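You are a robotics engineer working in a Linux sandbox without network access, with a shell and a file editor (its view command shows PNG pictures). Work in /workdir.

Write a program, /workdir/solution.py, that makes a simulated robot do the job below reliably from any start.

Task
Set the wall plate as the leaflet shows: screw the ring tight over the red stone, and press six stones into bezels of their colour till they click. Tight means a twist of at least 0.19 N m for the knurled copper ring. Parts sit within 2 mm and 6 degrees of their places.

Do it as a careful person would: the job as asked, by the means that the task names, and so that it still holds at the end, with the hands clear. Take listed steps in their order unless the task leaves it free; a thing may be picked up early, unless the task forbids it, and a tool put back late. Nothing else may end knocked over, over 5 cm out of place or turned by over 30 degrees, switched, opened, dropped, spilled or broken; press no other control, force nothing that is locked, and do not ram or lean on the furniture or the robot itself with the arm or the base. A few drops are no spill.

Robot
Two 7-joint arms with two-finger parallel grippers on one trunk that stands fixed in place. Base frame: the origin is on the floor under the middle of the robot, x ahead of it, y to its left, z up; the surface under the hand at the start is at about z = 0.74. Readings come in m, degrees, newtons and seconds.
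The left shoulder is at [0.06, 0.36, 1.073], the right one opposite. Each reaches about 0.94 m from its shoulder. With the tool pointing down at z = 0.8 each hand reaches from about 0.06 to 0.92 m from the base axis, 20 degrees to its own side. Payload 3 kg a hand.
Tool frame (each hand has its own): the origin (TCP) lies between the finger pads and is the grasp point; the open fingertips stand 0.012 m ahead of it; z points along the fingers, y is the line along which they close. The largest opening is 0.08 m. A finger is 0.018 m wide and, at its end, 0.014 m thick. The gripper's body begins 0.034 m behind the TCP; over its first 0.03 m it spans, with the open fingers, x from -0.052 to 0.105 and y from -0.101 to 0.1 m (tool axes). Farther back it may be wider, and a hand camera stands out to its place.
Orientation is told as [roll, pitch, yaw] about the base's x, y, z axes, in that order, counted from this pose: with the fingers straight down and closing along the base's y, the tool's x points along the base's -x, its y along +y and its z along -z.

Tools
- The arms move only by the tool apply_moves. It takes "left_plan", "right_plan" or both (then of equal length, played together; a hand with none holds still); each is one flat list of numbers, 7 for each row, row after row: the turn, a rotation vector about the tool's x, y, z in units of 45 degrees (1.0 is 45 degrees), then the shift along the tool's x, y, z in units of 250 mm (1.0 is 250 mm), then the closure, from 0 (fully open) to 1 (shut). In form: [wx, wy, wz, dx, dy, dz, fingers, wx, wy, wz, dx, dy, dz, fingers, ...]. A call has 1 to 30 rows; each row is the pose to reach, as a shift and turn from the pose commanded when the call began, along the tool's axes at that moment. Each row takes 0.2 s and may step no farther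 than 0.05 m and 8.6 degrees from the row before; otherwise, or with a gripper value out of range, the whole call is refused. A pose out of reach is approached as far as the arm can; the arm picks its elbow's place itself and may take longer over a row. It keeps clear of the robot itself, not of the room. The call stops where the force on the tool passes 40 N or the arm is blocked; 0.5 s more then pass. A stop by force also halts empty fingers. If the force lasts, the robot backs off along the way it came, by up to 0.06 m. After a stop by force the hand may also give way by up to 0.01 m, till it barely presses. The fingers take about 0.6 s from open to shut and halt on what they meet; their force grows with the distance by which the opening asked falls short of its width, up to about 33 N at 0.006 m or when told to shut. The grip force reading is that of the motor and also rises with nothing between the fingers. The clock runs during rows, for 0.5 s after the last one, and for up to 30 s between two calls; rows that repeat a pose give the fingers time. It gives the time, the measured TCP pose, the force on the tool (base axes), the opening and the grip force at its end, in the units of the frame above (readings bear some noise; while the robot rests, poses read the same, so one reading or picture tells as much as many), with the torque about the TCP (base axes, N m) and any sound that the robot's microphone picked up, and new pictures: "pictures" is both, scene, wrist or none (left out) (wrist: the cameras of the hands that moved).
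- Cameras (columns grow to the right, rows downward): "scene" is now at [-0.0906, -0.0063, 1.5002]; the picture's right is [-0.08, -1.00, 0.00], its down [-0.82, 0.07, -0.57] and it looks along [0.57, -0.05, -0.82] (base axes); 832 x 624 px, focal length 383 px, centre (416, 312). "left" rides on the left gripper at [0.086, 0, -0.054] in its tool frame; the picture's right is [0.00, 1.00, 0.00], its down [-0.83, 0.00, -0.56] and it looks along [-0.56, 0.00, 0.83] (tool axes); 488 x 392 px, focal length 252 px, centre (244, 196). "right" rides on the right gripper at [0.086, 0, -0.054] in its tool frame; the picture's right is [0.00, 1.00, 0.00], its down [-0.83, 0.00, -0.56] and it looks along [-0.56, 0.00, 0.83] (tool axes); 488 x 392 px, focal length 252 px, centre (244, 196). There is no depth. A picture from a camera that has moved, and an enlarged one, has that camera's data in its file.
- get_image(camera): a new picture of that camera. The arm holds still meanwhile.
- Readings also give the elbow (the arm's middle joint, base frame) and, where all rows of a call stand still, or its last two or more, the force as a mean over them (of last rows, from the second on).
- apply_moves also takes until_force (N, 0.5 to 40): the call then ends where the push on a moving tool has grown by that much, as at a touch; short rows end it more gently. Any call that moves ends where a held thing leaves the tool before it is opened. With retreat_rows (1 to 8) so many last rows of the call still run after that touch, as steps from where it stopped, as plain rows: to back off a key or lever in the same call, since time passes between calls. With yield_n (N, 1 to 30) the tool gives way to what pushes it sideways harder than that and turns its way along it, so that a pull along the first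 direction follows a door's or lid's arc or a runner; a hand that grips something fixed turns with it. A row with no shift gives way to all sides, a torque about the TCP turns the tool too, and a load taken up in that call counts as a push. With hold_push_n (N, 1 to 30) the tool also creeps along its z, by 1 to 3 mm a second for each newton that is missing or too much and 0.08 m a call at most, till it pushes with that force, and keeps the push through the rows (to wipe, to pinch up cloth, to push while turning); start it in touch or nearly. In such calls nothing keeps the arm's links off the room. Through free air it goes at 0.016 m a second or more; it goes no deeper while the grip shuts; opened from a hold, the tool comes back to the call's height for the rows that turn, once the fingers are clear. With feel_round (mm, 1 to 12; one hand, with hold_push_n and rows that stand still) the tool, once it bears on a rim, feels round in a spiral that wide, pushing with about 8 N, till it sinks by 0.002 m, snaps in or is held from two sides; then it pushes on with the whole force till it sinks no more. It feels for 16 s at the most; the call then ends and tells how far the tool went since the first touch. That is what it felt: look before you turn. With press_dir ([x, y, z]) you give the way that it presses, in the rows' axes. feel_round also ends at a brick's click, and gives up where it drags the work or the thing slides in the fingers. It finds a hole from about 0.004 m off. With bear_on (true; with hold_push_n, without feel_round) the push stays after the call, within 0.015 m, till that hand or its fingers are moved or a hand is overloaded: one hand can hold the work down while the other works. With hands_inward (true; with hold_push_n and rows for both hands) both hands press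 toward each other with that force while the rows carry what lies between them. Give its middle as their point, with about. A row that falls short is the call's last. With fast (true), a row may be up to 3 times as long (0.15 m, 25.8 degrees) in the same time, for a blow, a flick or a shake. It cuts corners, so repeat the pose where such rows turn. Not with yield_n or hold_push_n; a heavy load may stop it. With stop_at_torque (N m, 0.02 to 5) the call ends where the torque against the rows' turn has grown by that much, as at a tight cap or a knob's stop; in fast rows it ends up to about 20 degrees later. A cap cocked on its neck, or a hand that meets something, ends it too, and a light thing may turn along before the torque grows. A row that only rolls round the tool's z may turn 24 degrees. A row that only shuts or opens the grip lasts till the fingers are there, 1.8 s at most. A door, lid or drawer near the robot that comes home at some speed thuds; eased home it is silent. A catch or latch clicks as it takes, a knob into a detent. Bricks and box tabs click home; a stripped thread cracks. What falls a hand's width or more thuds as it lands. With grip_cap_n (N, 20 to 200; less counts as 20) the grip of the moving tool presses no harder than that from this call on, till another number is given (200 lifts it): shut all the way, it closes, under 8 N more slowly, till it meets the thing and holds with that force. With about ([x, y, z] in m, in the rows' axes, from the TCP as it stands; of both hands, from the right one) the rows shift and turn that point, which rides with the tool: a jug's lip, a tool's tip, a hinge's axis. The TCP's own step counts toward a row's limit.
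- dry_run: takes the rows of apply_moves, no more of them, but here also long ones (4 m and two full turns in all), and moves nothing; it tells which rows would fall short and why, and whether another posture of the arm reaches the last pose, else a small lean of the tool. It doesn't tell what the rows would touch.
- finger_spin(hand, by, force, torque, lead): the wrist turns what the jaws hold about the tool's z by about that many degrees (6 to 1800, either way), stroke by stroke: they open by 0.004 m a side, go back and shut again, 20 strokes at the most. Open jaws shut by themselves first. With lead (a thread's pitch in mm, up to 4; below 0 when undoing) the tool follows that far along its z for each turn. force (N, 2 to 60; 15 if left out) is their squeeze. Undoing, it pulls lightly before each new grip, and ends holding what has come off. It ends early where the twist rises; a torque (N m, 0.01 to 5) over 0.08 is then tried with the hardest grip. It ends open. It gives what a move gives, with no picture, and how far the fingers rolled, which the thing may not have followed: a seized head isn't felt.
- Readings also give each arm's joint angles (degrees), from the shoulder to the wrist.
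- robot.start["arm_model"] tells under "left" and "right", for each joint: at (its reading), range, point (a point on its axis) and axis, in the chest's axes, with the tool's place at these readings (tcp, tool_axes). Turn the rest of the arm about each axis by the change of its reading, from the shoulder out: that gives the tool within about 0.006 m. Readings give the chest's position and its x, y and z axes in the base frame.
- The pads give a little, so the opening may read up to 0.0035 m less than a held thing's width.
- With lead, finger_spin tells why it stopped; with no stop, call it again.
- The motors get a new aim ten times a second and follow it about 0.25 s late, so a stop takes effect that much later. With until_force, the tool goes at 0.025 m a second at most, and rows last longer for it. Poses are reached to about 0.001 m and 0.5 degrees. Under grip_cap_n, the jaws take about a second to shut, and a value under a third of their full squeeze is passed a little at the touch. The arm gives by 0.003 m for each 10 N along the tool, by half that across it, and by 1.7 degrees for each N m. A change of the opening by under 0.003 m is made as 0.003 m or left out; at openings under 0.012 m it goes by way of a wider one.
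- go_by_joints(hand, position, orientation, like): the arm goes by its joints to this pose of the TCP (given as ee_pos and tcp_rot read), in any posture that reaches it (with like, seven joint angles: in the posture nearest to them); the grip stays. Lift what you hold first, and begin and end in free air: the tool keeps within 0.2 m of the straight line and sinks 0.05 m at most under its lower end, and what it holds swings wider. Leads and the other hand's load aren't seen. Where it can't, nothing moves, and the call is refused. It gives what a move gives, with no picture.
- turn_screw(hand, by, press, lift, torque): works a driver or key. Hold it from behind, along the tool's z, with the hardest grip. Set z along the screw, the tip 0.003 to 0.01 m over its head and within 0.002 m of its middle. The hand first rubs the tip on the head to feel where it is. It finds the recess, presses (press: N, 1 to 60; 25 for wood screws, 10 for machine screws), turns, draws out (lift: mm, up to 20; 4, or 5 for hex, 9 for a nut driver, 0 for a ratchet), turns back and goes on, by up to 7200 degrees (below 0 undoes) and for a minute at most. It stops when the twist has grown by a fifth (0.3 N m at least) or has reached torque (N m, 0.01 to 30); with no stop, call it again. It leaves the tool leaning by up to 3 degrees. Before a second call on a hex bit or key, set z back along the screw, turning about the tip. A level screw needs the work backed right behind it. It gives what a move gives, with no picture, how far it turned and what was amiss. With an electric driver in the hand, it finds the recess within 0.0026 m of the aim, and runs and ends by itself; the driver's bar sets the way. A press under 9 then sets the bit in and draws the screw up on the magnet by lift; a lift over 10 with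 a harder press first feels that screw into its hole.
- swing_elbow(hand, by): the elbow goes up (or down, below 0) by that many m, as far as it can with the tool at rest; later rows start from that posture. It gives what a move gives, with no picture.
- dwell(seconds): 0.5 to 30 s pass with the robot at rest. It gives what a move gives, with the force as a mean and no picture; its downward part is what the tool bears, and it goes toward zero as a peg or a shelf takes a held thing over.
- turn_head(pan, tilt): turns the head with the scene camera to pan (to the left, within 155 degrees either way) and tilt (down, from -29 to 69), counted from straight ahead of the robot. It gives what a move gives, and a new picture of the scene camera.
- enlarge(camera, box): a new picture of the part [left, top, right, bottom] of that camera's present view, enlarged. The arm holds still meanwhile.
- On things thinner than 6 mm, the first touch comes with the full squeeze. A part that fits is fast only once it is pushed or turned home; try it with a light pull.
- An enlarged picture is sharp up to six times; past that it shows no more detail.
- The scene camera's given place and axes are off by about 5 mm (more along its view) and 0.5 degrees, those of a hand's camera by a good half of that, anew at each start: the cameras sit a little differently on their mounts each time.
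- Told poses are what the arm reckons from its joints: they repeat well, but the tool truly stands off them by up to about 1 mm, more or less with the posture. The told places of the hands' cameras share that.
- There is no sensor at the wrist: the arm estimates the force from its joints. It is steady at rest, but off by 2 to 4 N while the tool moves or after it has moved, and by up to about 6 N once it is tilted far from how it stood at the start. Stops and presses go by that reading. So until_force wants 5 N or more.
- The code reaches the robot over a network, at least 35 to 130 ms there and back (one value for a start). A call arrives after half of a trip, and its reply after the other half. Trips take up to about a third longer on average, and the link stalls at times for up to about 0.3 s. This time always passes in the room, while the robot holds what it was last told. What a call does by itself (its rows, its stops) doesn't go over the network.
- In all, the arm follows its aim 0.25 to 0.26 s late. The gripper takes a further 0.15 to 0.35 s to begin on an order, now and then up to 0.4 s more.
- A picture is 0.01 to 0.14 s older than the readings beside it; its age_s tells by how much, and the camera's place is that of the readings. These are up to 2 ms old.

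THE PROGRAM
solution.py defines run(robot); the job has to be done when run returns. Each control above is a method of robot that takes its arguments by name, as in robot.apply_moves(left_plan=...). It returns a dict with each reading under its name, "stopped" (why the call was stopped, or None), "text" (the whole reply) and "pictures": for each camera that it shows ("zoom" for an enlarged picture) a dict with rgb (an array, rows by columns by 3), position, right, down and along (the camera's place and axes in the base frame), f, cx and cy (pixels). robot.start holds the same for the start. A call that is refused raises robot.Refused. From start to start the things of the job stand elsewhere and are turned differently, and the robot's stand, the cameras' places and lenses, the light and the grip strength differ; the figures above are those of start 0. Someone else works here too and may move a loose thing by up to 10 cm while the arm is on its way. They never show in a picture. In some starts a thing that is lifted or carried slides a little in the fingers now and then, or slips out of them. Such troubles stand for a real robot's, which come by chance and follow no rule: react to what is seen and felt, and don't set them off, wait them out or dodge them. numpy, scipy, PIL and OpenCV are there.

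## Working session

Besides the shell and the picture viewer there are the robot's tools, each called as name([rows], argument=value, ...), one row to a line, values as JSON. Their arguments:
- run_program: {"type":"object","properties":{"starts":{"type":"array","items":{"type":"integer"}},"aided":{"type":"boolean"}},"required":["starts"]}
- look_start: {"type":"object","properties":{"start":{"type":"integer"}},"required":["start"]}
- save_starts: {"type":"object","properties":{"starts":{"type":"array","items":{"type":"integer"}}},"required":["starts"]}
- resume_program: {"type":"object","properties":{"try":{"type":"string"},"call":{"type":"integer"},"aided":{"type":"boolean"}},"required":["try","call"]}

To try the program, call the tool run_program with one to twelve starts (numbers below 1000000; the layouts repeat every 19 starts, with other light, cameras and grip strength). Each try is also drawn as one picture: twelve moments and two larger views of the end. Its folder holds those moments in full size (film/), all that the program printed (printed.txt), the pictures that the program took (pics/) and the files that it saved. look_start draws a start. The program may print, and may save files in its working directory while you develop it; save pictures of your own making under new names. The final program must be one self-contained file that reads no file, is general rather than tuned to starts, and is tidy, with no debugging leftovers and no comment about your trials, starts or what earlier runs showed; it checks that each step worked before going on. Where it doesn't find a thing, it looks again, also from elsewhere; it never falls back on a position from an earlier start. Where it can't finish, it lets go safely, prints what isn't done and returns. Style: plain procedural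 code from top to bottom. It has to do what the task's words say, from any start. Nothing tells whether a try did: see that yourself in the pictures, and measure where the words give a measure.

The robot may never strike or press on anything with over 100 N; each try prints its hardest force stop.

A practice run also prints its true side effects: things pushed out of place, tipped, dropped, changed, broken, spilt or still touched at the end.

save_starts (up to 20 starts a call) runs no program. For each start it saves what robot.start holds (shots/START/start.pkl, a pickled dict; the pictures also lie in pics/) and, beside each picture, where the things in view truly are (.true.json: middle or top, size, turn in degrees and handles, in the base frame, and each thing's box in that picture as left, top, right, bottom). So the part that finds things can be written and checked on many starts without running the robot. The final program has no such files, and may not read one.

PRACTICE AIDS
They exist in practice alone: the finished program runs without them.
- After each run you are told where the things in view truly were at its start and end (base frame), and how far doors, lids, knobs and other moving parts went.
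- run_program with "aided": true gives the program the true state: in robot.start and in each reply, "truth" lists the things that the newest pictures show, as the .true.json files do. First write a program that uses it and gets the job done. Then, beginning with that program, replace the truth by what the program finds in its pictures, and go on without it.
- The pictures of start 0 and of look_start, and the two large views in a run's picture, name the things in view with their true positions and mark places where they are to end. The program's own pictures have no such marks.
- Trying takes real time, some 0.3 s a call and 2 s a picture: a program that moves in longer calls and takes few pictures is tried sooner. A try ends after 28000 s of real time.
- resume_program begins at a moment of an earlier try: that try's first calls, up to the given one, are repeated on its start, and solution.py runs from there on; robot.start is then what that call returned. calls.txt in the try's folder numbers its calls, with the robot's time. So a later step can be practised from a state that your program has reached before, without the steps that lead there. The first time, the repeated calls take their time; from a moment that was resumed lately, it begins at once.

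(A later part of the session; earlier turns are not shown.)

```bash
cd /workdir && cat dev/build.sh && wc -l dev/*.py && cat dev/a_base.py
```

```text
#!/bin/bash
cd /workdir
if [ "$1" = final ]; then cat dev/a_base.py dev/b_see.py dev/c_do.py | grep -v '#DEV' > solution.py
else cat dev/a_base.py dev/b_see.py dev/c_do.py dev/d_log.py > solution.py; fi
python3 -m py_compile solution.py
  308 dev/a_base.py
  375 dev/b_see.py
  485 dev/c_do.py
   46 dev/cal.py
   19 dev/d_log.py
    9 dev/ed.py
   72 dev/lib0.py
   40 dev/lie.py
   10 dev/mont.py
   11 dev/off.py
   12 dev/rec.py
   20 dev/sum.py
   21 dev/t.py
   32 dev/x1.py
   35 dev/x2.py
 1495 total
"""Set the wall plate: red stone, copper ring screwed tight, then the teal, blue and green stones."""
from types import SimpleNamespace

import cv2
import numpy as np
from scipy.ndimage import gaussian_filter1d, map_coordinates
from scipy.optimize import least_squares
from scipy.spatial.transform import Rotation

# The robot (m, degrees).
NOMINAL_TABLE = 0.74
TIP = 0.0122
FULL_OPENING = 0.08
SIDE = {"left": 1, "right": -1}
SHOULDER = {"left": np.array([0.06, 0.36]), "right": np.array([0.06, -0.36])}
FINGERS_DOWN = np.diag([-1.0, 1.0, -1.0])
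CAMERA_PLACE = np.array([0.0862, 0.0, -0.0546])
CAMERA_AXES = np.array([[0.0, -0.8268, -0.5625], [1.0, 0.0, 0.0], [0.0, -0.5625, 0.8268]])
UP = np.array([0.0, 0.0, 1.0])
STILL = np.zeros(3)

# The plate; heights count from the table.
PLATE_RADIUS = 0.080
PLATE_FLOOR = 0.0072
BEZEL_CIRCLE = 0.052
BEZEL_BORE = 0.0104
BEZEL_RIM = 0.0121
DISC_RADIUS = 0.007
SOCKET_RIM = 0.0162
RING_START = 0.0109
THREAD_LENGTH = 1080
TIGHT = 0.19
RING_OPENING = 0.049
BEZEL_COLOURS = ["teal", "blue", "green"] * 2

# The parts: outline as (radius, height) pairs in mm, width at the grip, height of the fingertips on the part.
STONE = dict(outline=[(9.3, 0), (10, 1.2), (10, 12), (9.4, 14.5), (7.7, 16.5), (5, 18.2), (0, 19)],
             width=0.020, hold=0.0063)
PARTS = {
    "red": dict(outline=[(13.2, 0), (14, 1.2), (14, 9), (11.6, 15), (11.1, 18), (10.2, 20.5), (8, 22.5), (5.5, 23.8), (0, 25)],
                width=0.0232, hold=0.0105),
    "ring": dict(outline=[(21, 0), (21, 11), (19.5, 12)], width=0.042, hold=0.0062),
    "teal": STONE, "blue": STONE, "green": STONE,
}

# Colours after white balance: hue range (degrees) and least saturation.
TABLE_COLOUR = np.array([0.86, 1.0, 1.2])
HUES = {"red": (-25, 8, 0.42), "ring": (8, 27, 0.40), "green": (90, 158, 0.30), "teal": (158, 199, 0.33),
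        "blue": (219, 260, 0.42)}

# Heights of the TCP over the table.
LOOK_HEIGHT = 0.10
CARRY_HEIGHT = 0.06
SEARCH_HEIGHT = 0.20

now = SimpleNamespace()


class Stuck(Exception):
    """The job cannot go on."""


    """A step did not work and is to be tried anew."""


# ---------------------------------------------------------------- moving

def heading(degrees):
    return np.array([np.cos(np.radians(degrees)), np.sin(np.radians(degrees)), 0.0])


def down(yaw=0.0, pitch=0.0):
    return Rotation.from_euler("ZY", [yaw, pitch], degrees=True).as_matrix() @ FINGERS_DOWN


def above(place, height):
    return np.array([place[0], place[1], now.table + height])


def apart(first, second):
    return np.hypot(first[0] - second[0], first[1] - second[1])


def reading(name):
    return np.array(now.reply[f"{now.hand}_{name}"])


def arm():
    return now.arms[now.hand]


def play(rows, **options):
    """Plays rows of (turn in degrees, shift in m), given in the axes of the commanded pose."""
    closure = 1 - arm().opening / FULL_OPENING
    plan = [float(v) for turn, shift in rows for v in (*np.divide(turn, 45), *np.divide(shift, 0.25), closure)]
    now.reply = now.robot.apply_moves(**{f"{now.hand}_plan": plan}, **options)
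    now.sounds += str(now.reply.get("heard", ""))
    log_reply(len(rows), options)  #DEV
    return now.reply["stopped"]


def check_held():
    if now.held and ("left the tool" in str(now.reply["stopped"]) or reading("opening") < now.grip.width - 0.005):
        kind, now.held = now.held, None
        now.dropped.add(kind)
        now.places[kind].insert(0, reading("ee_pos"))
        raise Again(f"the {kind} part slipped out")


def go(place, yaw=None, pitch=0.0, step=0.045, **options):
    """Moves the TCP in a straight line; returns why it stopped short, or None."""
    start, way = arm().place, place - arm().place
    angles = Rotation.from_matrix(arm().axes @ FINGERS_DOWN).as_euler("ZYX", degrees=True)[:2]
    turn = np.zeros(2) if yaw is None else [yaw, pitch] - angles
    count = int(max(1, np.ceil(np.linalg.norm(way) / step), np.ceil(np.linalg.norm(turn) / 7.8)))
    poses = [(start + way * k / count, down(*(angles + turn * k / count))) for k in [*range(1, count + 1), count]]
    for first in range(0, len(poses), 22):
        batch = poses[first:first + 22]
        rows = [(Rotation.from_matrix(arm().axes.T @ a).as_rotvec(degrees=True), arm().axes.T @ (p - arm().place))
                for p, a in batch]
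        stopped = play(rows, **options)
        if not stopped and np.linalg.norm(reading("ee_pos") - batch[-1][0]) > 0.005:
            now.beyond.append((now.hand, place))
            stopped = "out of reach"
        if stopped:
            arm().place = reading("ee_pos")
            arm().axes = Rotation.from_euler("xyz", reading("tcp_rot"), degrees=True).as_matrix() @ FINGERS_DOWN
        else:
            arm().place, arm().axes = batch[-1]
        check_held()
        if stopped:
            return stopped
    return None


def roll(degrees, step, **options):
    """Turns the hand clockwise about its own axis; returns how far it went and why it stopped short."""
    before = reading("tcp_rot")[2]
    count = int(np.ceil(abs(degrees) / step))
    stopped = play([([0, 0, degrees * k / count], STILL) for k in range(1, count + 1)], **options)
    return before - reading("tcp_rot")[2], stopped


def push(force, **options):
    play([(STILL, STILL)] * 5, hold_push_n=force, **options)


def fingers(opening):
    arm().opening = min(opening, FULL_OPENING)
    play([(STILL, STILL)] * 2)


def draw_back(distance):
    play([(STILL, [0, 0, -distance])] * 2)


def take_bearings():
    """Takes the hand's pose from a picture, as a push or a stop leaves the commanded pose unknown."""
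    view = look()
    arm().place, arm().axes = view.tool, view.tool_axes
    return view


def rise(height):
    """Goes straight up to at least that height."""
    if arm().place[2] < now.table + height - 0.001:
        go(above(arm().place, height), step=0.03)


def travel(place, yaw, pitch=0.0, step=0.045):
    """Goes through free air: up first, then across, then down."""
    rise(min(place[2] - now.table, LOOK_HEIGHT))
    stopped = None
    if arm().place[2] > place[2] + 0.03 and apart(arm().place, place) > 0.08:
        stopped = go(above(place, arm().place[2] - now.table), yaw, pitch, step)
    if stopped or go(place, yaw, pitch, step):
        raise Again("the hand did not get where it was sent")


def park():
    """Takes the working hand up and out to its own side, with the elbow out of the head's view."""
    home = above([0.32, 0.56 * SIDE[now.hand]], 0.31)
    if np.linalg.norm(arm().place - home) > 0.03:
        rise(0.16)
        go(np.array([min(arm().place[0], 0.48), arm().place[1], max(arm().place[2], now.table + 0.24)]), 0)
        go(home, 0)
        now.reply = now.robot.swing_elbow(hand=now.hand, by=0.3)
        log_reply(0, "swing")  #DEV


# ---------------------------------------------------------------- pictures

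def make_view(picture, camera):
    """A picture with its colours balanced and its camera's pose corrected."""
    axes = np.array([picture["right"], picture["down"], picture["along"]]).T
    tool_axes = Rotation.from_matrix(axes @ CAMERA_AXES.T).as_matrix()
    rgb = cv2.GaussianBlur(picture["rgb"].astype(np.float32), (0, 0), 0.7) * now.gains[camera]
    view = SimpleNamespace(rgb=rgb.astype(np.float32), picture=picture, camera=camera, told_place=np.array(picture["position"]),
                           told_axes=axes, f=picture["f"], centre=np.array([picture["cx"], picture["cy"]]),
                           size=np.array(rgb.shape[1::-1]), tool_axes=tool_axes,
                           tool=picture["position"] - tool_axes @ CAMERA_PLACE)
    view.hsv = cv2.cvtColor(view.rgb + 3, cv2.COLOR_RGB2HSV)
    return mounted(view, now.mounts[camera])


def mounted(view, mount):
    view.place = view.told_place + view.told_axes @ mount[:3]
    view.axes = view.told_axes @ Rotation.from_rotvec(mount[3:]).as_matrix()
    return view


def look(camera=None):
    camera = camera or now.hand
    reply = now.robot.get_image(camera=camera)
    log_picture(reply)  #DEV
    view = make_view(reply["pictures"][camera], camera)
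    if camera == now.hand and np.linalg.norm(view.tool - arm().place) > 0.0018:
        arm().place, arm().axes = view.tool, view.tool_axes
    return view


def look_closer(view, points):
    """An enlarged picture of the part of the view that holds these points."""
    pixels = project(view, points)
    half = min(max(np.max(np.ptp(pixels, axis=0) / view.size), 1 / 6), 1.0) * view.size / 2
    middle = np.clip((pixels.min(axis=0) + pixels.max(axis=0)) / 2, half, view.size - half)
    box = [int(round(v)) for v in (*(middle - half), *(middle + half))]
    reply = now.robot.enlarge(camera=view.camera, box=box)
    log_picture(reply)  #DEV
    return make_view(reply["pictures"]["zoom"], view.camera)


def project(view, points):
    local = (np.asarray(points) - view.place) @ view.axes
    return view.centre + view.f * local[..., :2] / np.maximum(local[..., 2:], 1e-3)


def on_level(view, pixels, height):
    """Where the rays through these pixels meet the level at that height over the table."""
    flat = (np.asarray(pixels) - view.centre) / view.f
    rays = np.concatenate([flat, np.ones_like(flat[..., :1])], axis=-1) @ view.axes.T
    return view.place + rays * (now.table + height - view.place[2]) / np.minimum(rays[..., 2:], -1e-3)


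def inside(view, pixels, border=1):
    return np.all((pixels > border) & (pixels < view.size - border), axis=-1)


def sample(image, pixels):
    return map_coordinates(image, [pixels[..., 1] - 0.5, pixels[..., 0] - 0.5], order=1, mode="nearest")


def circle(centre, radius, count=36):
    return centre + radius * np.array([heading(a) for a in np.arange(count) * 360 / count])


def balance(view, middle):
    """Finds the camera's colour gains from the bare table round a place; returns the view balanced by them."""
    pixels = project(view, np.concatenate([circle(above(middle, 0), r, 120) for r in np.arange(0.10, 0.18, 0.01)]))
    columns, rows = pixels[inside(view, pixels)].astype(int).T
    colours = view.rgb[rows, columns] / now.gains[view.camera] + 1
    ratios = colours / colours[:, 1:2]
    bluish = ratios[:, 2] / ratios[:, 0]
    now.gains[view.camera] = TABLE_COLOUR / np.median(ratios[bluish > np.percentile(bluish, 30)], axis=0)
    return make_view(view.picture, view.camera)


def colour_mask(view, kind):
    low, high, least = HUES[kind]
    hue, saturation, value = np.moveaxis(view.hsv, 2, 0)
    mask = ((hue - low) % 360 < high - low) & (saturation > least) & (value > 18)
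    if kind == "ring":
        mask |= (view.picture["rgb"][..., 0] > 235) & (hue > low) & (hue < 62) & (saturation > 0.15)
    return mask


def table_mask(view):
    return (abs(view.hsv[..., 0] - 214) < 16) & (abs(view.hsv[..., 1] - 0.29) < 0.13)


def blobs(view, kind):
    """The patches of one colour, each as its middle, its area in square m across the view, and its hull."""
    mask = cv2.morphologyEx(colour_mask(view, kind).astype(np.uint8), cv2.MORPH_OPEN, np.ones((3, 3), np.uint8))
    found = []
    for contour in cv2.findContours(mask, cv2.RETR_EXTERNAL, cv2.CHAIN_APPROX_SIMPLE)[0]:
        hull = cv2.convexHull(contour)
        moments = cv2.moments(hull)
        if moments["m00"] < 12:
            continue
        middle = np.array([moments["m10"], moments["m01"]]) / moments["m00"] + 0.5
        ray = on_level(view, middle, 0.01) - view.place
        depth = ray @ view.axes[:, 2]
        area = moments["m00"] * (depth / view.f) ** 2 * depth / np.linalg.norm(ray)
        found.append(SimpleNamespace(middle=middle, area=area, hull=hull[:, 0] + 0.5))
    return found


def find_edges(planes, pixels, normals, span, falling=False):
    """The strongest edge along each normal within span pixels: its offset and its strength."""
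    offsets = np.arange(-span - 2, span + 2.01, 0.25)
    lines = pixels[:, None] + normals[:, None] * offsets[:, None]
    slopes = np.array([gaussian_filter1d(sample(p, lines), 2.5, axis=1, order=1) * 4 for p in planes])[..., 8:-8]
    strength = -slopes[0] if falling else np.linalg.norm(slopes, axis=0)
    best = strength.argmax(axis=1)
    at_end = (best == 0) | (best == strength.shape[1] - 1)
    return offsets[8 + best], np.where(at_end, 0, strength.max(axis=1))
```

```bash
cd /workdir && cat dev/b_see.py
```

```text
# ---------------------------------------------------------------- seeing the plate

def bezel_place(plate, index):
    return above(plate, PLATE_FLOOR) + BEZEL_CIRCLE * heading(plate[2] + 60 * index)


def fit_plate(places, guess, weights=None):
    """The plate's x, y and turn that best match bezel places given by their index."""
    weights = weights or {}

    def misses(plate):
        off = [(bezel_place(plate, k) - p)[:2] * weights.get(k, 1) for k, p in places.items()]
        return np.append(np.ravel(off), (plate[2] - guess[2]) * 1e-4)

    return least_squares(misses, guess, x_scale=[1e-3, 1e-3, 1]).x


def spot_plate(view, tolerance=0.005):
    """Looks for the six coloured spots anywhere in the view; returns the plate's rough pose or None."""
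    spots = {}
    for colour in BEZEL_COLOURS[:3]:
        middles = np.array([b.middle for b in blobs(view, colour) if 2.5e-5 < b.area < 7e-4]).reshape(-1, 2)
        for k in range(6):
            if BEZEL_COLOURS[k] == colour:
                spots[k] = on_level(view, middles, PLATE_FLOOR + (0.010 if k in now.filled else 0))
    best, best_score = None, 3.0
    for k in range(6):
        for other in ((k + 2) % 6, (k + 3) % 6):
            chord = BEZEL_CIRCLE * (heading(60 * other) - heading(60 * k))
            for first in spots[k]:
                for second in spots[other]:
                    way = second - first
                    if abs(np.linalg.norm(way[:2]) - np.linalg.norm(chord)) > 1.5 * tolerance:
                        continue
                    turn = np.degrees(np.arctan2(way[1], way[0]) - np.arctan2(chord[1], chord[0]))
                    plate = np.append((first - BEZEL_CIRCLE * heading(turn + 60 * k))[:2], turn)
                    if now.plate is not None:
                        plate[2] = now.plate[2] + (turn - now.plate[2] + 180) % 360 - 180
                    score, matches = match_plate(view, plate, spots, tolerance)
                    if score > best_score:
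                        best, best_score = fit_plate(matches, plate), score
    return best


def match_plate(view, plate, spots, tolerance):
    score, matches = 0.0, {}
    for k, places in spots.items():
        distances = np.linalg.norm((places - bezel_place(plate, k))[:, :2], axis=1)
        if len(places) and distances.min() < 1.5 * tolerance:
            matches[k] = places[distances.argmin()]
            score += 1 - 0.3 * (distances.min() / (1.5 * tolerance)) ** 2
    rim = project(view, circle(above(plate, PLATE_FLOOR), 0.88 * PLATE_RADIUS))
    columns, rows = rim[inside(view, rim)].astype(int).T
    red, _, blue = view.rgb[rows, columns].T
    if len(rows) < 12 or np.mean(red > 1.15 * blue) < 0.4:
        return 0.0, matches
    return score - (0 if now.plate is None else abs(plate[2] - now.plate[2]) / 1800), matches


def measure_disc(view, guess):
    """The middle of the coloured disc on a bezel's floor, from the part of its edge in sight, or None."""
    contrast = view.rgb[..., 1:].max(axis=2) - view.rgb[..., 0]
    middle = guess.copy()
    for reach in (0.003, 0.0015, 0.001):
        rim = circle(middle, DISC_RADIUS)
        pixels = project(view, rim)
        along = np.roll(pixels, -1, axis=0) - np.roll(pixels, 1, axis=0)
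        normals = along[:, ::-1] * [1, -1] / np.linalg.norm(along, axis=1, keepdims=True)
        normals *= np.sign(np.sum(normals * (pixels - pixels.mean(axis=0))))
        at_mouth = on_level(view, pixels, BEZEL_RIM) - middle
        seen = (inside(view, pixels, 4) & (np.linalg.norm(at_mouth[:, :2], axis=1) < BEZEL_BORE - 0.0003)
                & (pixels[:, 1] - view.centre[1] < 0.17 * view.f))
        if seen.sum() < 18:
            return None
        scale = view.f / np.linalg.norm(middle - view.place)
        offsets, strength = find_edges([contrast], pixels[seen], normals[seen], max(reach * scale, 2), falling=True)
        edge = on_level(view, pixels[seen] + normals[seen] * offsets[:, None], PLATE_FLOOR)[strength > 2.5, :2]
        if len(edge) < 15:
            return None
        fit = least_squares(lambda v: np.append(np.linalg.norm(edge - v[:2], axis=1) - v[2], 2 * (v[2] - DISC_RADIUS)),
                            [*middle[:2], DISC_RADIUS], loss="cauchy", f_scale=3e-4, x_scale=1e-3)
        middle[:2] = fit.x[:2]
    return middle if np.sum(abs(fit.fun) < 5e-4) > 0.7 * seen.sum() else None


def measure_discs(view, plate):
    found = {k: measure_disc(view, bezel_place(plate, k)) for k in range(6) if k not in now.filled}
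    return {k: place for k, place in found.items() if place is not None and shows_colour(view, place, BEZEL_COLOURS[k])}


def shows_colour(view, place, colour):
    columns, rows = project(view, circle(place, 0.003, 12)).astype(int).T
    low, high, _ = HUES[colour]
    return low - 12 < np.median(view.hsv[rows, columns, 0]) < high + 8


def measure_plate(view, target=None):
    """Updates the plate's pose from a hand's picture; tells whether it was measured exactly."""
    for searching in (False, True):
        if searching:
            rough = spot_plate(view)
            if rough is None:
                return False
            now.plate = rough
        discs = measure_discs(view, now.plate)
        if (len(discs) < 2 and target is None) or (target is not None and target not in discs):
            continue
        plate = fit_plate(discs, now.plate, {target: 2})
        miss = max(np.linalg.norm(bezel_place(plate, k) - p) for k, p in discs.items())
        log("plate", np.round(plate, 4).tolist(), "moved", np.round((plate - now.plate) * [1e3, 1e3, 1], 2), list(discs), round(miss * 1e3, 2))  #DEV
        if miss < 0.001:
            now.plate = plate
            return True
    return False


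def overview():
    """An enlarged picture of the work area from the head, with both hands out of the way."""
    middle = [0.47, -0.04] if now.plate is None else [now.plate[0] - 0.04, now.plate[1]]
    view = look("scene")
    if now.plate is None:
        balance(view, middle)
    corners = [above(np.add(middle, [x, y]), 0) for x in (-0.26, 0.24) for y in (-0.35, 0.35)]
    return look_closer(view, corners)


def survey():
    """Finds the plate, the loose parts and the large things with the head's camera, turning the head where needed."""
    park()
    for pan, tilt in ((0, 54), (-20, 50), (20, 50), (0, 40)):
        now.robot.turn_head(pan=pan, tilt=tilt)
        view = overview()
        plate = spot_plate(view)
        if plate is not None:
            now.plate = plate
            now.places = {kind: [blob.place for blob in loose_blobs(view, kind)] for kind in PARTS}
            now.overview, now.clutter = view, clutter(view)
            log("survey", np.round(plate, 4).tolist(), {k: np.round(v, 3).tolist() for k, v in now.places.items()})  #DEV
            return
    raise Stuck("the plate is not to be seen")


def clutter(view):
    """Marks in a view whatever is neither the table, the plate nor a small part."""
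    busy = (~table_mask(view)).astype(np.uint8)
    cv2.fillConvexPoly(busy, project(view, circle(above(now.plate, 0.004), PLATE_RADIUS + 0.01)).astype(np.int32), 0)
    size = int(0.025 * view.f / np.linalg.norm(above(now.plate, 0) - view.place))
    return cv2.morphologyEx(busy, cv2.MORPH_OPEN, np.ones((size, size), np.uint8)).astype(np.float32)


def find_plate():
    """Finds the plate roughly, from high over its last place or else with the head's camera."""
    travel(above(now.plate, SEARCH_HEIGHT) - [0.03, 0, 0], 0)
    plate = spot_plate(look() if arm().calibrated else balance(look(), now.plate))
    log("find plate", plate)  #DEV
    if plate is None:
        survey()
    else:
        now.plate = plate


def calibrate():
    """Finds how the hand's camera sits on its mount, from views of the plate from several sides."""
    find_plate()
    views = []
    for yaw, height, ahead in ((0, 0.13, 0.025), (-65, 0.11, 0.02), (0, 0.08, 0.025), (65, 0.11, 0.02)):
        travel(above(now.plate, height) + ahead * heading(yaw), yaw)
        view = look() if views else balance(look(), now.plate)
        plate = spot_plate(view)
        if plate is None or apart(plate, now.plate) > 0.025:
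            raise Again("the plate is not where it was")
        now.plate = plate
        views.append((view, {k: project(view, p) for k, p in measure_discs(view, plate).items()}))
    if not all(pixels for _, pixels in views):
        raise Again("the bezels are not to be seen")

    def misses(v):
        off = [project(mounted(view, v[:6]), bezel_place(v[6:], k)) - pixel
               for view, pixels in views for k, pixel in pixels.items()]
        return np.concatenate([np.ravel(off), v[:3] * 0.2 / 0.004, v[3:6] * 0.2 / 0.006, [(v[8] - now.plate[2]) * 0.05]])

    fit = least_squares(misses, np.append(np.zeros(6), now.plate), loss="soft_l1", f_scale=0.4,
                        x_scale=[1e-3] * 3 + [5e-3] * 3 + [1e-3, 1e-3, 1])
    log("calibrate", np.round(fit.x[:3] * 1e3, 2), np.round(np.degrees(fit.x[3:6]), 2), np.round(fit.x[6:], 4).tolist(), [len(p) for _, p in views], np.round(np.percentile(abs(fit.fun), [50, 90, 100]), 2))  #DEV
    if np.percentile(abs(fit.fun), 90) > 1.2:
        raise Again("the plate moved while it was measured")
    now.mounts[now.hand], now.plate, arm().calibrated = fit.x[:6], fit.x[6:], True


def seat_of(target):
    """The middle of that bezel's floor, or of the socket's if there is no target."""
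    return above(now.plate, PLATE_FLOOR) if target is None else bezel_place(now.plate, target)


def go_over(target, yaw, offset=STILL):
    """Brings a point of the tool over a seat and measures the plate from there."""
    for _ in range(5):
        aim = seat_of(target)
        travel(above(aim - down(yaw) @ offset, CARRY_HEIGHT), yaw, step=0.03)
        if not measure_plate(look(), target):
            find_plate()
        elif apart(seat_of(target), aim) < 0.01:
            return
    raise Again("the plate could not be measured")


def feel_table():
    """Finds the table's height by a touch on the empty socket, and shifts the camera's mount to match."""
    arm().opening = 0.0
    go_over(None, 0)
    go(above(now.plate, SOCKET_RIM + TIP + 0.008))
    touched = go(above(now.plate, SOCKET_RIM + TIP - 0.008), step=0.0015, until_force=6)
    view = take_bearings()
    rise(CARRY_HEIGHT)
    change = view.tool[2] - TIP - SOCKET_RIM - now.table
    if not touched or not measure_plate(view):
        raise Again("the socket was not felt")
    now.table, now.table_felt = now.table + change, True
    now.mounts[now.hand][:3] += view.told_axes.T @ (change * UP)
    log("table", now.table)  #DEV


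# ---------------------------------------------------------------- seeing the parts

def body(kind):
    """Points on a part's surface, with its foot at the origin and its axis along z."""
    return np.concatenate([circle(height * UP, radius, 72) for radius, height in PARTS[kind]["outline"]]) / 1000


def radius_of(kind):
    return max(PARTS[kind]["outline"])[0] / 1000


def height_of(kind):
    return PARTS[kind]["outline"][-1][1] / 1000


def hull_of(view, kind, foot):
    """The outline in a view of an upright part, with a margin."""
    return cv2.convexHull(project(view, foot + body(kind) * 1.15).astype(np.int32))


def loose_blobs(view, kind):
    """The patches that may be loose parts of that kind, the likeliest first, each with its place."""
    radius = radius_of(kind)
    table = table_mask(view).astype(np.float32)
    found = []
    for blob in blobs(view, kind):
        blob.place = on_level(view, blob.middle, 0.45 * height_of(kind))
        if not (0.4 < blob.area / (np.pi * radius ** 2) < 1.8 and PLATE_RADIUS < apart(blob.place, now.plate) < 0.5):
            continue
        around = project(view, circle(blob.place, radius + 0.011))
        blob.on_table = np.mean(sample(table, around) * inside(view, around))
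        on_paper = np.mean(sample(view.hsv[..., 1], around) < 0.14) > 0.4
        if blob.on_table > 0.5 or (not on_paper and any(apart(blob.place, p) < 0.12 for p in now.seen_at[kind])):
            found.append(blob)
    return sorted(found, key=lambda b: -b.on_table)


def fit_outline(views, kind, pose, guess, reaches, prior=None):
    """Fits a part's outline to the edges in the views.

    pose(values) gives the part's foot and axes. Returns the values and the share of the outline that lies on edges.
    """
    points = body(kind)
    normals = circle(np.zeros(3), 1.0, 72)[:, :2]
    values = np.array(guess, float)
    for reach in reaches:
        foot, axes = pose(values)
        matches = []
        for view in views:
            pixels = project(view, foot + points @ axes.T)
            outer = (pixels @ normals.T).argmax(axis=0)
            scale = view.f / ((foot - view.place) @ view.axes[:, 2])
            planes = np.moveaxis(np.sqrt(view.rgb + 4) * 20, 2, 0)
            offsets, strength = find_edges([planes[1] * 0.5, planes[0] - planes[1], planes[2] - planes[1]],
                                           pixels[outer], normals, max(reach * scale, 1.5))
            good = (strength > 1.0) & inside(view, pixels[outer], 2)
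            matches.append((view, points[outer[good]], normals[good], scale,
                            np.sum(pixels[outer] * normals, axis=1)[good] + offsets[good]))

        def misses(v):
            foot, axes = pose(v)
            off = [(np.sum(project(view, foot + p @ axes.T) * n, axis=1) - edge) / scale
                   for view, p, n, scale, edge in matches]
            return np.concatenate(off + [1e-5 * (v - guess) if prior is None else prior(v)])

        fit = least_squares(misses, values, loss="cauchy", f_scale=max(reach / 4, 2e-4), x_scale="jac")
        values = fit.x
    return values, np.sum(abs(fit.fun[:-len(values)]) < 4e-4) / (len(normals) * len(views))


def hull_fit(view, kind, blob):
    """The place of an upright part whose outline best matches a colour patch."""
    points = body(kind)
    normals = circle(np.zeros(3), 1.0, 36)[:, :2]
    seen = (blob.hull @ normals.T).max(axis=0)
    scale = view.f / ((blob.place - view.place) @ view.axes[:, 2])

    def misses(v):
        return ((project(view, above(v, 0) + points) @ normals.T).max(axis=0) - seen) / scale - v[2]

    return least_squares(misses, [*blob.place[:2], 0], loss="soft_l1", f_scale=4e-4, x_scale=1e-3).x[:2]


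def measure_upright(view, kind, place):
    """Measures a part that stands on the table near that place; returns its foot and the fit's share."""
    values, share = fit_outline([view], kind, lambda v: (above(v, 0), np.eye(3)), place[:2], (0.0015, 0.0008))
    return above(values, 0), share



def look_from_sides(place, height):
    """Yields pictures of a place from three sides, each while the camera is still there."""
    for yaw in (-60, 60, 0):
        travel(above(place, height), yaw)
        yield look()


def find_on_plate(kind):
    """The middle of a stray part that lies on or against the plate, or None."""
    find_plate()
    views = list(look_from_sides(now.plate, 0.17))
    measure_plate(views[-1])
    steps = np.arange(-0.096, 0.0961, 0.0015)
    points = np.stack(np.meshgrid(steps, steps, np.arange(0.008, 0.038, 0.002)), axis=-1).reshape(-1, 3)
    out = np.linalg.norm(points[:, :2], axis=1)
    lowest, highest = np.where(out < PLATE_RADIUS, BEZEL_RIM, 0), 0.045 - 0.3 * out
    points = points[(out < 0.096) & (points[:, 2] > lowest) & (points[:, 2] < highest)] + above(now.plate, 0)
    score = 0
    for view in views:
        mask = colour_mask(view, kind).astype(np.float32)
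        for k in now.filled:
            cv2.fillConvexPoly(mask, hull_of(view, BEZEL_COLOURS[k], bezel_place(now.plate, k)), 0)
        size = 2 * round(radius_of(kind) * view.f / ((above(now.plate, 0.017) - view.place) @ view.axes[:, 2])) + 1
        disc = cv2.getStructuringElement(cv2.MORPH_ELLIPSE, (size, size)).astype(np.float32)
        score += sample(cv2.filter2D(mask, -1, disc / disc.sum()), project(view, points)) / len(views)
    middle = points[score > 0.97 * score.max() - 1e-6].mean(axis=0)
    log("on plate", kind, np.round(middle, 4), round(score.max(), 2), truth_of(kind, middle))  #DEV
    return middle if score.max() > 0.5 else None


def measure_lie(views, kind, place):
    """How a part rests on the table near that place: its middle and the direction in which its top points."""
    points = body(kind)

    def pose(v):
        axes = Rotation.from_euler("ZY", v[2:], degrees=True).as_matrix()
        sunk = 0.0005 * (1 - axes[2, 2] ** 2)
        return above(v[:2] - axes[:2, 2] * height_of(kind) / 2, -np.min(points @ axes[2]) - sunk), axes

    def fit(guess):
        values = fit_outline(views, kind, pose, guess, (0.003, 0.002, 0.0015),
                             prior=lambda v: (v - guess) * [1e-5, 1e-5, 2e-6, 2e-6])[0]
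        singly = [fit_outline([view], kind, lambda v: pose(np.append(v, values[2:])), values[:2], (0.0015, 0.0008))
                  for view in views]
        return values, np.mean([share - 80 * apart(shifted, values) for shifted, share in singly])

    lies = [(0, 0), (0, 180)] + [(turn, 95) for turn in range(0, 360, 45)]
    fits = [fit([*place[:2], *lie]) for lie in lies]
    values = max(fits, key=lambda found: found[1])[0]
    log("lie", kind, np.round(values, 3).tolist(), [(round(v[2]), round(v[3]), round(s, 2)) for v, s in fits], truth_of(kind, above(values, 0.01)))  #DEV
    return above(values, 0), pose(values)[1][:, 2]


def plate_follows(before, after):
    """Tells whether the plate has moved with the hand between two of its pictures."""
    points = np.concatenate([circle(seat_of(None), r, 120) for r in np.arange(0.02, PLATE_RADIUS, 0.004)])
    old, new = project(before, points), project(after, points)
    seen = inside(before, old) & inside(after, new) & (old[:, 1] - before.centre[1] < 0.17 * before.f)
    was = sample(before.rgb[..., 0], old[seen])
    carried, left = (abs(sample(after.rgb[..., 0], pixels[seen]) - was).mean() for pixels in (old, new))
    log("follows", round(carried, 1), round(left, 1), seen.sum(), truth_of("engraved", seat_of(None)))  #DEV
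    return carried < left
```

```bash
cd /workdir && cat dev/c_do.py | head -420
```

```text
# ---------------------------------------------------------------- picking up and setting down

def use(hand):
    """Makes that hand the working one, with the other parked and its own camera calibrated."""
    if hand != now.hand:
        park()
        now.hand = hand
    if not arm().calibrated:
        calibrate()
    if not now.table_felt:
        feel_table()


def best_hand(place):
    """The right hand, unless the place is awkward for it or it has fallen short there."""
    def trouble(hand):
        awkward = not 0.258 < apart(place, SHOULDER[hand]) < 0.76
        return awkward + 2 * sum(h == hand and apart(place, p) < 0.05 for h, p in now.beyond)

    return min(("right", "left"), key=trouble)


def search(kind):
    """Looks for the loose parts of a kind with the head's camera, and then with the hand's from several places."""
    survey()
    for x, y in ((-0.15, 0.0), (-0.15, 0.12), (0.0, 0.08), (0.0, -0.1)):
        if now.places[kind]:
            return
        use("right")
        travel(above([max(now.plate[0] + x, 0.36), now.plate[1] + y], SEARCH_HEIGHT), 0)
        now.places[kind] = [blob.place for blob in loose_blobs(look(), kind)]


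def sight(kind):
    """Brings the camera over a loose part of that kind; returns the view and the part's foot."""
    for _ in range(5):
        if not now.places[kind]:
            search(kind)
        if not now.places[kind]:
            break
        use(best_hand(now.places[kind][0]))
        if not now.places[kind]:
            continue
        arm().opening = PARTS[kind]["width"] + 0.02
        travel(above(now.places[kind][0], LOOK_HEIGHT) + [0.02, 0, 0], 0)
        place = now.places[kind].pop(0)
        now.seen_at[kind] = now.seen_at[kind] or [place]
        view = look()
        found = sorted(loose_blobs(view, kind), key=lambda b: apart(b.place, place))
        if not found:
            continue
        blob = found[0]
        now.places[kind] = [blob.place] + [p for p in now.places[kind] if apart(p, blob.place) > 0.02]
        if apart(blob.place, place) < 0.02:
            rough = hull_fit(view, kind, blob)
            close = look_closer(view, circle(blob.place, radius_of(kind) + 0.012))
            foot, share = measure_upright(close, kind, rough)
            log("sight", kind, np.round(foot, 4), "rough", np.round((rough - foot[:2]) * 1e3, 2), round(share, 2), truth_of(kind, foot))  #DEV
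            if share < 0.72 and kind != "ring" and kind not in now.dropped:
                now.dropped.add(kind)
                raise Again(f"the {kind} stone may have fallen over")
            return view, foot
    now.dropped.add(kind)
    raise Again(f"the {kind} part was not found")


def grip_yaw(view, kind, foot):
    """The turn of the hand at which the open fingers and the gripper's body have the most room."""
    busy = (~table_mask(view)).astype(np.uint8)
    busy = cv2.fillConvexPoly(busy, hull_of(view, kind, foot), 0).astype(np.float32)
    inner = radius_of(kind) + 0.003
    finger_room = np.array([[x, side * y, z] for x in np.linspace(-0.013, 0.013, 7) for side in (-1, 1)
                            for y in np.linspace(inner, inner + 0.026, 9) for z in (0.006, 0.014)])
    body_room = np.array([[x, y, 0.05] for x in (-0.04, 0, 0.04) for y in (-0.11, -0.08, 0.08, 0.11)]
                         + [[x, y, 0.06] for x in (-0.11, -0.08, 0.06) for y in (-0.03, 0.03)])

    def cost(yaw):
        turn = Rotation.from_euler("z", yaw, degrees=True).as_matrix()
        points = foot + finger_room @ turn.T
        on_plate = np.linalg.norm(points[:, :2] - now.plate[:2], axis=1) < PLATE_RADIUS
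        crowded = sample(now.clutter, project(now.overview, foot + body_room @ turn.T))
        return sample(busy, project(view, points)).mean() + on_plate.mean() + 0.4 * crowded.mean() + abs(yaw) / 1200

    return min(range(-90, 91, 10), key=cost)


def holding(kind):
    return abs(reading("opening") - PARTS[kind]["width"] + 0.0015) < 0.003


def pick(kind):
    """Picks up a loose part and notes how it sits between the fingers."""
    if kind in now.dropped:
        recover(kind)
    view, foot = sight(kind)
    yaw = grip_yaw(view, kind, foot)
    arm().opening = 2 * radius_of(kind) + 0.012
    travel(above(foot, 0.048), yaw)
    view = look()
    found = [b for b in loose_blobs(view, kind) if apart(b.place, foot) < 0.01]
    log("hover", yaw, found and np.round((hull_fit(view, kind, found[0]) - foot[:2]) * 1e3, 2))  #DEV
    if not found or apart(hull_fit(view, kind, found[0]), foot) > 0.002:
        raise Again(f"the {kind} part has moved")
    if go(above(foot, TIP + PARTS[kind]["hold"]), step=0.005, until_force=9):
        raise Again("the fingers met something")
    fingers(0.0)
    if not holding(kind):
        raise Again(f"the {kind} part was missed")
    now.held = kind
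    now.places[kind].pop(0)
    now.seen_at[kind] = []
    now.grip = SimpleNamespace(view=view, origin=foot, yaw=yaw, width=reading("opening"))
    close = look_at_held()
    now.grip.offset = close.tool_axes.T @ (foot - close.tool) * [1, 0, 1]
    now.grip.seen = measure_held(close)
    rise(CARRY_HEIGHT)


def look_at_held():
    view, reach = now.grip.view, radius_of(now.held) + 0.008
    corners = np.array([[x, y, z] for x in (-reach, reach) for y in (-reach, reach) for z in (0.004, 0.02)])
    return look_closer(view, view.tool + corners @ view.tool_axes.T)


def measure_held(close):
    """How far the held part seems to lie from where it was gripped, across the tool."""
    def pose(v):
        return close.tool + close.tool_axes @ (now.grip.offset + [v[0], v[1], 0]), close.tool_axes @ FINGERS_DOWN

    values, share = fit_outline([close], now.held, pose, [0, 0], (0.003, 0.0015, 0.0008))
    log("in hand", np.round(values * 1e3, 2), round(share, 2), truth_of(now.held, pose([0, 0])[0]), "opening", reading("opening"))  #DEV
    return np.append(values, share)


def let_go():
    """Opens the fingers a little and draws the hand straight up; returns the view from there."""
    fingers(reading("opening") + 0.009)
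    now.held = None
    draw_back(0.04)
    return take_bearings()


def set_down():
    """Stands the held part on a free spot of the table, near where it came from."""
    kind, yaw = now.held, now.grip.yaw
    rise(CARRY_HEIGHT + 0.01)
    go(above(now.grip.origin, CARRY_HEIGHT + 0.01), yaw, step=0.03)
    view = look()
    table = table_mask(view).astype(np.float32)
    room = np.concatenate([circle(STILL, r) for r in np.arange(0.004, radius_of(kind) + 0.022, 0.004)])

    def merit(spot):
        pixels = project(view, spot + room)
        return (np.mean(sample(table, pixels) * inside(view, pixels)) - apart(spot, view.tool)
                - 0.1 * (best_hand(spot) != "right"))

    spots = [above(view.tool, 0) + [x, y, 0] for x in np.arange(-0.05, 0.051, 0.01) for y in np.arange(-0.08, 0.081, 0.01)]
    go(above(max(spots, key=merit), CARRY_HEIGHT), yaw, step=0.03)
    go(above(arm().place, TIP + 0.002), step=0.003, until_force=6)
    now.places[kind].insert(0, above(let_go().tool, 0))


# ---------------------------------------------------------------- dropped parts

def take(kind, place, yaw, pitch=0.0):
    """Grips a part however it lies, with the TCP as near to that place as it gets."""
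    arm().opening = 2 * radius_of(kind) + 0.012
    travel(above(place, CARRY_HEIGHT + 0.01), yaw, pitch)
    if go(place, step=0.003, until_force=7):
        go(arm().place + 0.0005 * UP)
    fingers(0.0)
    log("take", np.round(reading("ee_pos") - place, 4), yaw, reading("opening"))  #DEV
    if not -0.007 < reading("opening") - PARTS[kind]["width"] < 0.006:
        raise Again(f"the dropped {kind} part was missed")
    now.held = kind
    now.grip = SimpleNamespace(origin=above(place, 0), yaw=yaw, width=reading("opening"))


def free_spot(room):
    """The bare place on the table where the head's camera sees the least in the way of these points round it."""
    table = cv2.blur(table_mask(now.overview).astype(np.float32), (5, 5))
    near = np.concatenate([circle(STILL, r) for r in np.arange(0.005, 0.045, 0.01)])
    spots = [above([x, y], 0) for x in np.arange(0.28, 0.6, 0.01) for y in np.arange(-0.2, 0.2, 0.01)]
    return max((spot for spot in spots if 0.3 < apart(spot, SHOULDER[now.hand]) < 0.65),
               key=lambda spot: 8 * sample(table, project(now.overview, spot + near)).mean()
               + sample(table, project(now.overview, spot + room)).mean())


def plate_heights(points, kind):
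    """How high the plate, with what is set in it before a part of that kind, stands at these points."""
    middle = seat_of(None)
    things = [(middle, PLATE_RADIUS, PLATE_FLOOR + 0.002), (middle, 0.017, SOCKET_RIM)]
    things += [(bezel_place(now.plate, k), 0.013, BEZEL_RIM) for k in range(6)]
    things += [(bezel_place(now.plate, k), radius_of("teal"), PLATE_FLOOR + height_of("teal")) for k in now.filled]
    things += [(middle, PARTS["red"]["width"] / 2, PLATE_FLOOR + height_of("red"))] * (kind != "red")
    things += [(middle, radius_of("ring"), PLATE_FLOOR + height_of("ring"))] * (kind in BEZEL_COLOURS)
    return np.max([height * (np.linalg.norm((points - place)[:, :2], axis=1) < radius + 0.001)
                   for place, radius, height in things], axis=0)


def fetch_from_plate(kind, middle):
    """Takes a stray part from between what is set in the plate and puts it on the table."""
    survey()
    spot = free_spot(circle(STILL, 0.06))
    finger_room = np.array([[x, side * (radius_of(kind) + y), 0] for x in np.linspace(-0.009, 0.009, 7)
                            for side in (-1, 1) for y in np.linspace(0, 0.02, 8)])
    heights = {yaw: plate_heights(middle + Rotation.from_euler("z", yaw, degrees=True).apply(finger_room), kind)
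               for yaw in range(-90, 91, 10)}
    yaw = min(heights, key=lambda y: heights[y].max() + heights[y].mean() + abs(y) / 1e5
              + 0.002 * sum(abs(y - tried) < 30 for tried in now.tried_yaws))
    now.tried_yaws.append(yaw)
    take(kind, above(middle, min(heights[yaw].max() + 0.001, middle[2] - now.table + 0.006) + TIP), yaw)
    before = look()
    go(before.tool + 0.015 * UP, step=0.005)
    if plate_follows(before, look()):
        go(before.tool, step=0.003, until_force=6)
        let_go()
        raise Again(f"the {kind} part binds on the plate")
    now.tried_yaws, now.grip.origin = [], spot
    set_down()


def turn_over(kind, middle, top):
    """Tips a part that lies on its side onto its foot; one whose top points the wrong way is only turned round."""
    yaw = np.degrees(np.arctan2(top[1], top[0])) % 360 - 180 if top[2] > -0.8 else grip_yaw(look(), kind, middle)
    if abs(yaw) > 100:
        take(kind, above(middle, TIP + 0.002), yaw - 180 * np.sign(yaw))
        now.grip.yaw = -105 * np.sign(yaw)
        set_down()
        return
    side = SIDE[now.hand]
    survey()
    spot = free_spot([[x, side * y, 0] for x in np.arange(-0.11, 0.111, 0.01) for y in np.arange(0.03, 0.13, 0.01)])
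    take(kind, above(middle, TIP + 0.0035) - 0.002 * heading(yaw), yaw, -20)
    travel(above(spot, LOOK_HEIGHT), 90 * side, step=0.03)
    travel(above(spot, 0.05), 90 * side, 42)
    go(above(spot, TIP), step=0.003, until_force=6)
    log("tipped at", reading("ee_pos"))  #DEV
    let_go()
    now.places[kind].insert(0, spot)


def recover(kind):
    """Sees to it that a part that was dropped stands upright on the table."""
    middle = find_on_plate(kind)
    if middle is not None:
        fetch_from_plate(kind, middle)
    if kind == "ring":
        return
    for _ in range(6):
        foot = sight(kind)[1]
        room = circle(above(foot, 0.01), radius_of(kind) + 0.012)
        middle, top = measure_lie([look_closer(view, room) for view in look_from_sides(foot, 0.09)], kind, foot)
        if top[2] > 0.95:
            return
        turn_over(kind, middle, top)
    raise Again(f"the {kind} stone does not stand")


# ---------------------------------------------------------------- setting the parts

def foot_height():
    return reading("ee_pos")[2] - now.grip.offset[2] - now.table


def lower_into(target, yaw, rim, rest):
    """Carries the held part to its seat and lowers it over the rim there, feeling for the way in where it must."""
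    offset = now.grip.offset
    go_over(target, yaw, offset)
    aim = above(seat_of(target), rim + 0.004) - down(yaw) @ offset
    if go(aim, yaw, step=0.01, until_force=10):
        raise Again("the part met something")
    close = look_at_held()
    slid = measure_held(close) - now.grip.seen
    if abs(slid[0]) > 0.0008 or slid[2] < -0.3:
        raise Again(f"the {now.held} part slid between the fingers")
    miss = (seat_of(target) - close.tool - close.tool_axes @ offset) * [1, 1, 0]
    if np.linalg.norm(miss) > 0.0004:
        aim = aim + 0.8 * miss
    go(aim - (rim + 0.007 - rest) * UP, step=0.0015, until_force=6)
    log("lowered", np.round(miss * 1e3, 2), "foot", round(foot_height() * 1e3, 1))  #DEV
    if foot_height() > rest + 0.002:
        push(8)
    if foot_height() > rest + 0.002:
        push(10, feel_round=4)
    log("eased in: foot", round(foot_height() * 1e3, 1))  #DEV
    if foot_height() > rest + 0.002:
        draw_back(0.03)
        take_bearings()
        raise Again(f"the {now.held} part did not go in")


def stands_at(view, kind, foot):
    """Tells whether the top of a part of that kind is seen where it would be with its foot at that place."""
    pixels = project(view, circle(foot + (height_of(kind) - 0.004) * UP, 0.005, 12))
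    return sample(colour_mask(view, kind).astype(np.float32), pixels).mean() > 0.4


def set_red():
    pick("red")
    lower_into(None, 0, SOCKET_RIM, PLATE_FLOOR)
    if not stands_at(let_go(), "red", seat_of(None)):
        now.dropped.add("red")
        raise Again("the red stone is not in the socket")


def put_ring():
    pick("ring")
    lower_into(None, 0, SOCKET_RIM + 0.006, RING_START)
    fingers(RING_OPENING)
    now.held = None
    draw_back(0.008)


def grasp_ring(yaw, turned):
    """Turns the open hand back and takes a new grip on the ring, which has gone on by that many degrees."""
    roll(reading("tcp_rot")[2] - yaw, 23)
    before = now.plate
    if not measure_plate(take_bearings()) or apart(before, now.plate) > 0.003:
        go_over(None, yaw)
    foot = np.interp(turned, [0, THREAD_LENGTH], [RING_START, PLATE_FLOOR])
    if go(above(now.plate, foot + 0.0066 + TIP), yaw, step=0.005, until_force=8):
        raise Again("the fingers met something beside the ring")
    fingers(0.0)
    log("stroke", round(turned), reading("opening"), truth_of("ring", above(now.plate, 0)), truth_of("engraved", above(now.plate, 0)))  #DEV
    if not holding("ring"):
        raise Again("the ring was missed")


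def twist():
    return reading("ft_torque")[2]


def tighten(loose):
    """Goes on in small steps while the twist stands over that of the loose ring; tells whether it got tight."""
    twists = []
    for _ in range(9):
        now.turned += roll(2, 2, hold_push_n=10)[0]
        twists.append(twist() - loose)
        log("tighten", round(now.turned), np.round(twists, 2), "loose", loose, reading("ee_pos")[2])  #DEV
        if len(twists) < 3:
            continue
        if np.mean(twists[-3:]) > (TIGHT + 0.06 if now.turned < THREAD_LENGTH + 60 else TIGHT):
            roll(3, 3, hold_push_n=10)
            return True
        if np.mean(twists[-3:]) < 0.08:
            break
    return False


def screw_stroke(end):
    """Turns the gripped ring on under a push, slowly near its seat; tells whether it got tight."""
    for _ in range(8):
        room = reading("tcp_rot")[2] - end
        if room < 8:
            break
        near = now.turned + room > THREAD_LENGTH - 110
        turned, stopped = roll(min(room, 30) if near else room, 3 if near else 12, hold_push_n=8,
                               stop_at_torque=0.24 if near else 0.4)
        now.turned += turned
        loose = np.median(now.twists or [0.1])
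        if (stopped or twist() > loose + 0.2) and tighten(loose):
            return True
        if now.turned < THREAD_LENGTH - 10:
            now.twists.append(twist())
    return False


def screw_ring():
    start = 80 - 20 * SIDE[now.hand]
    for _ in range(12):
        grasp_ring(start, now.turned)
        if screw_stroke(start - 160):
            let_go()
            log("tight", round(now.turned), truth_of("ring", above(now.plate, 0)), truth_of("engraved", above(now.plate, 0)))  #DEV
            return
        fingers(RING_OPENING)
        draw_back(0.007)
    raise Stuck("the ring did not get tight")


def place_yaw(target):
    """The turn nearest to straight at which the fingers stand clear of the ring."""
    radial = now.plate[2] + 60 * target
    return min((y for y in range(-60, 61, 5) if abs(np.cos(np.radians(y + 90 - radial))) < 0.6), key=abs)


def press(target):
    """Presses a stone home with the shut fingertips; tells whether it clicked or lies at its full depth."""
    home = PLATE_FLOOR + height_of("teal") + TIP
    arm().opening = 0.0
    go(above(seat_of(target), home + 0.014))
    fingers(0.0)
    go(above(seat_of(target), home - 0.003), step=0.003, until_force=6)
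    for force in (25, 32):
        if "snap" not in now.sounds:
            push(force)
    depth = reading("ee_pos")[2] - now.table
    log("pressed", now.sounds, round((depth - home) * 1e3, 1))  #DEV
    draw_back(0.04)
    take_bearings()
    return "snap" in now.sounds or depth < home + 0.0003


def set_stone(target):
    kind = BEZEL_COLOURS[target]
    pick(kind)
    now.sounds = ""
    lower_into(target, place_yaw(target), BEZEL_RIM, PLATE_FLOOR + 0.001)
    now.filled.add(target)
    there = stands_at(let_go(), kind, seat_of(target))
    if not there:
        find_plate()
        travel(above(seat_of(target), CARRY_HEIGHT), 0)
        there = stands_at(look(), kind, seat_of(target))
    if not there or not press(target):
        now.filled.remove(target)
        now.dropped.add(kind)
        raise Again(f"the {kind} stone did not click")
```

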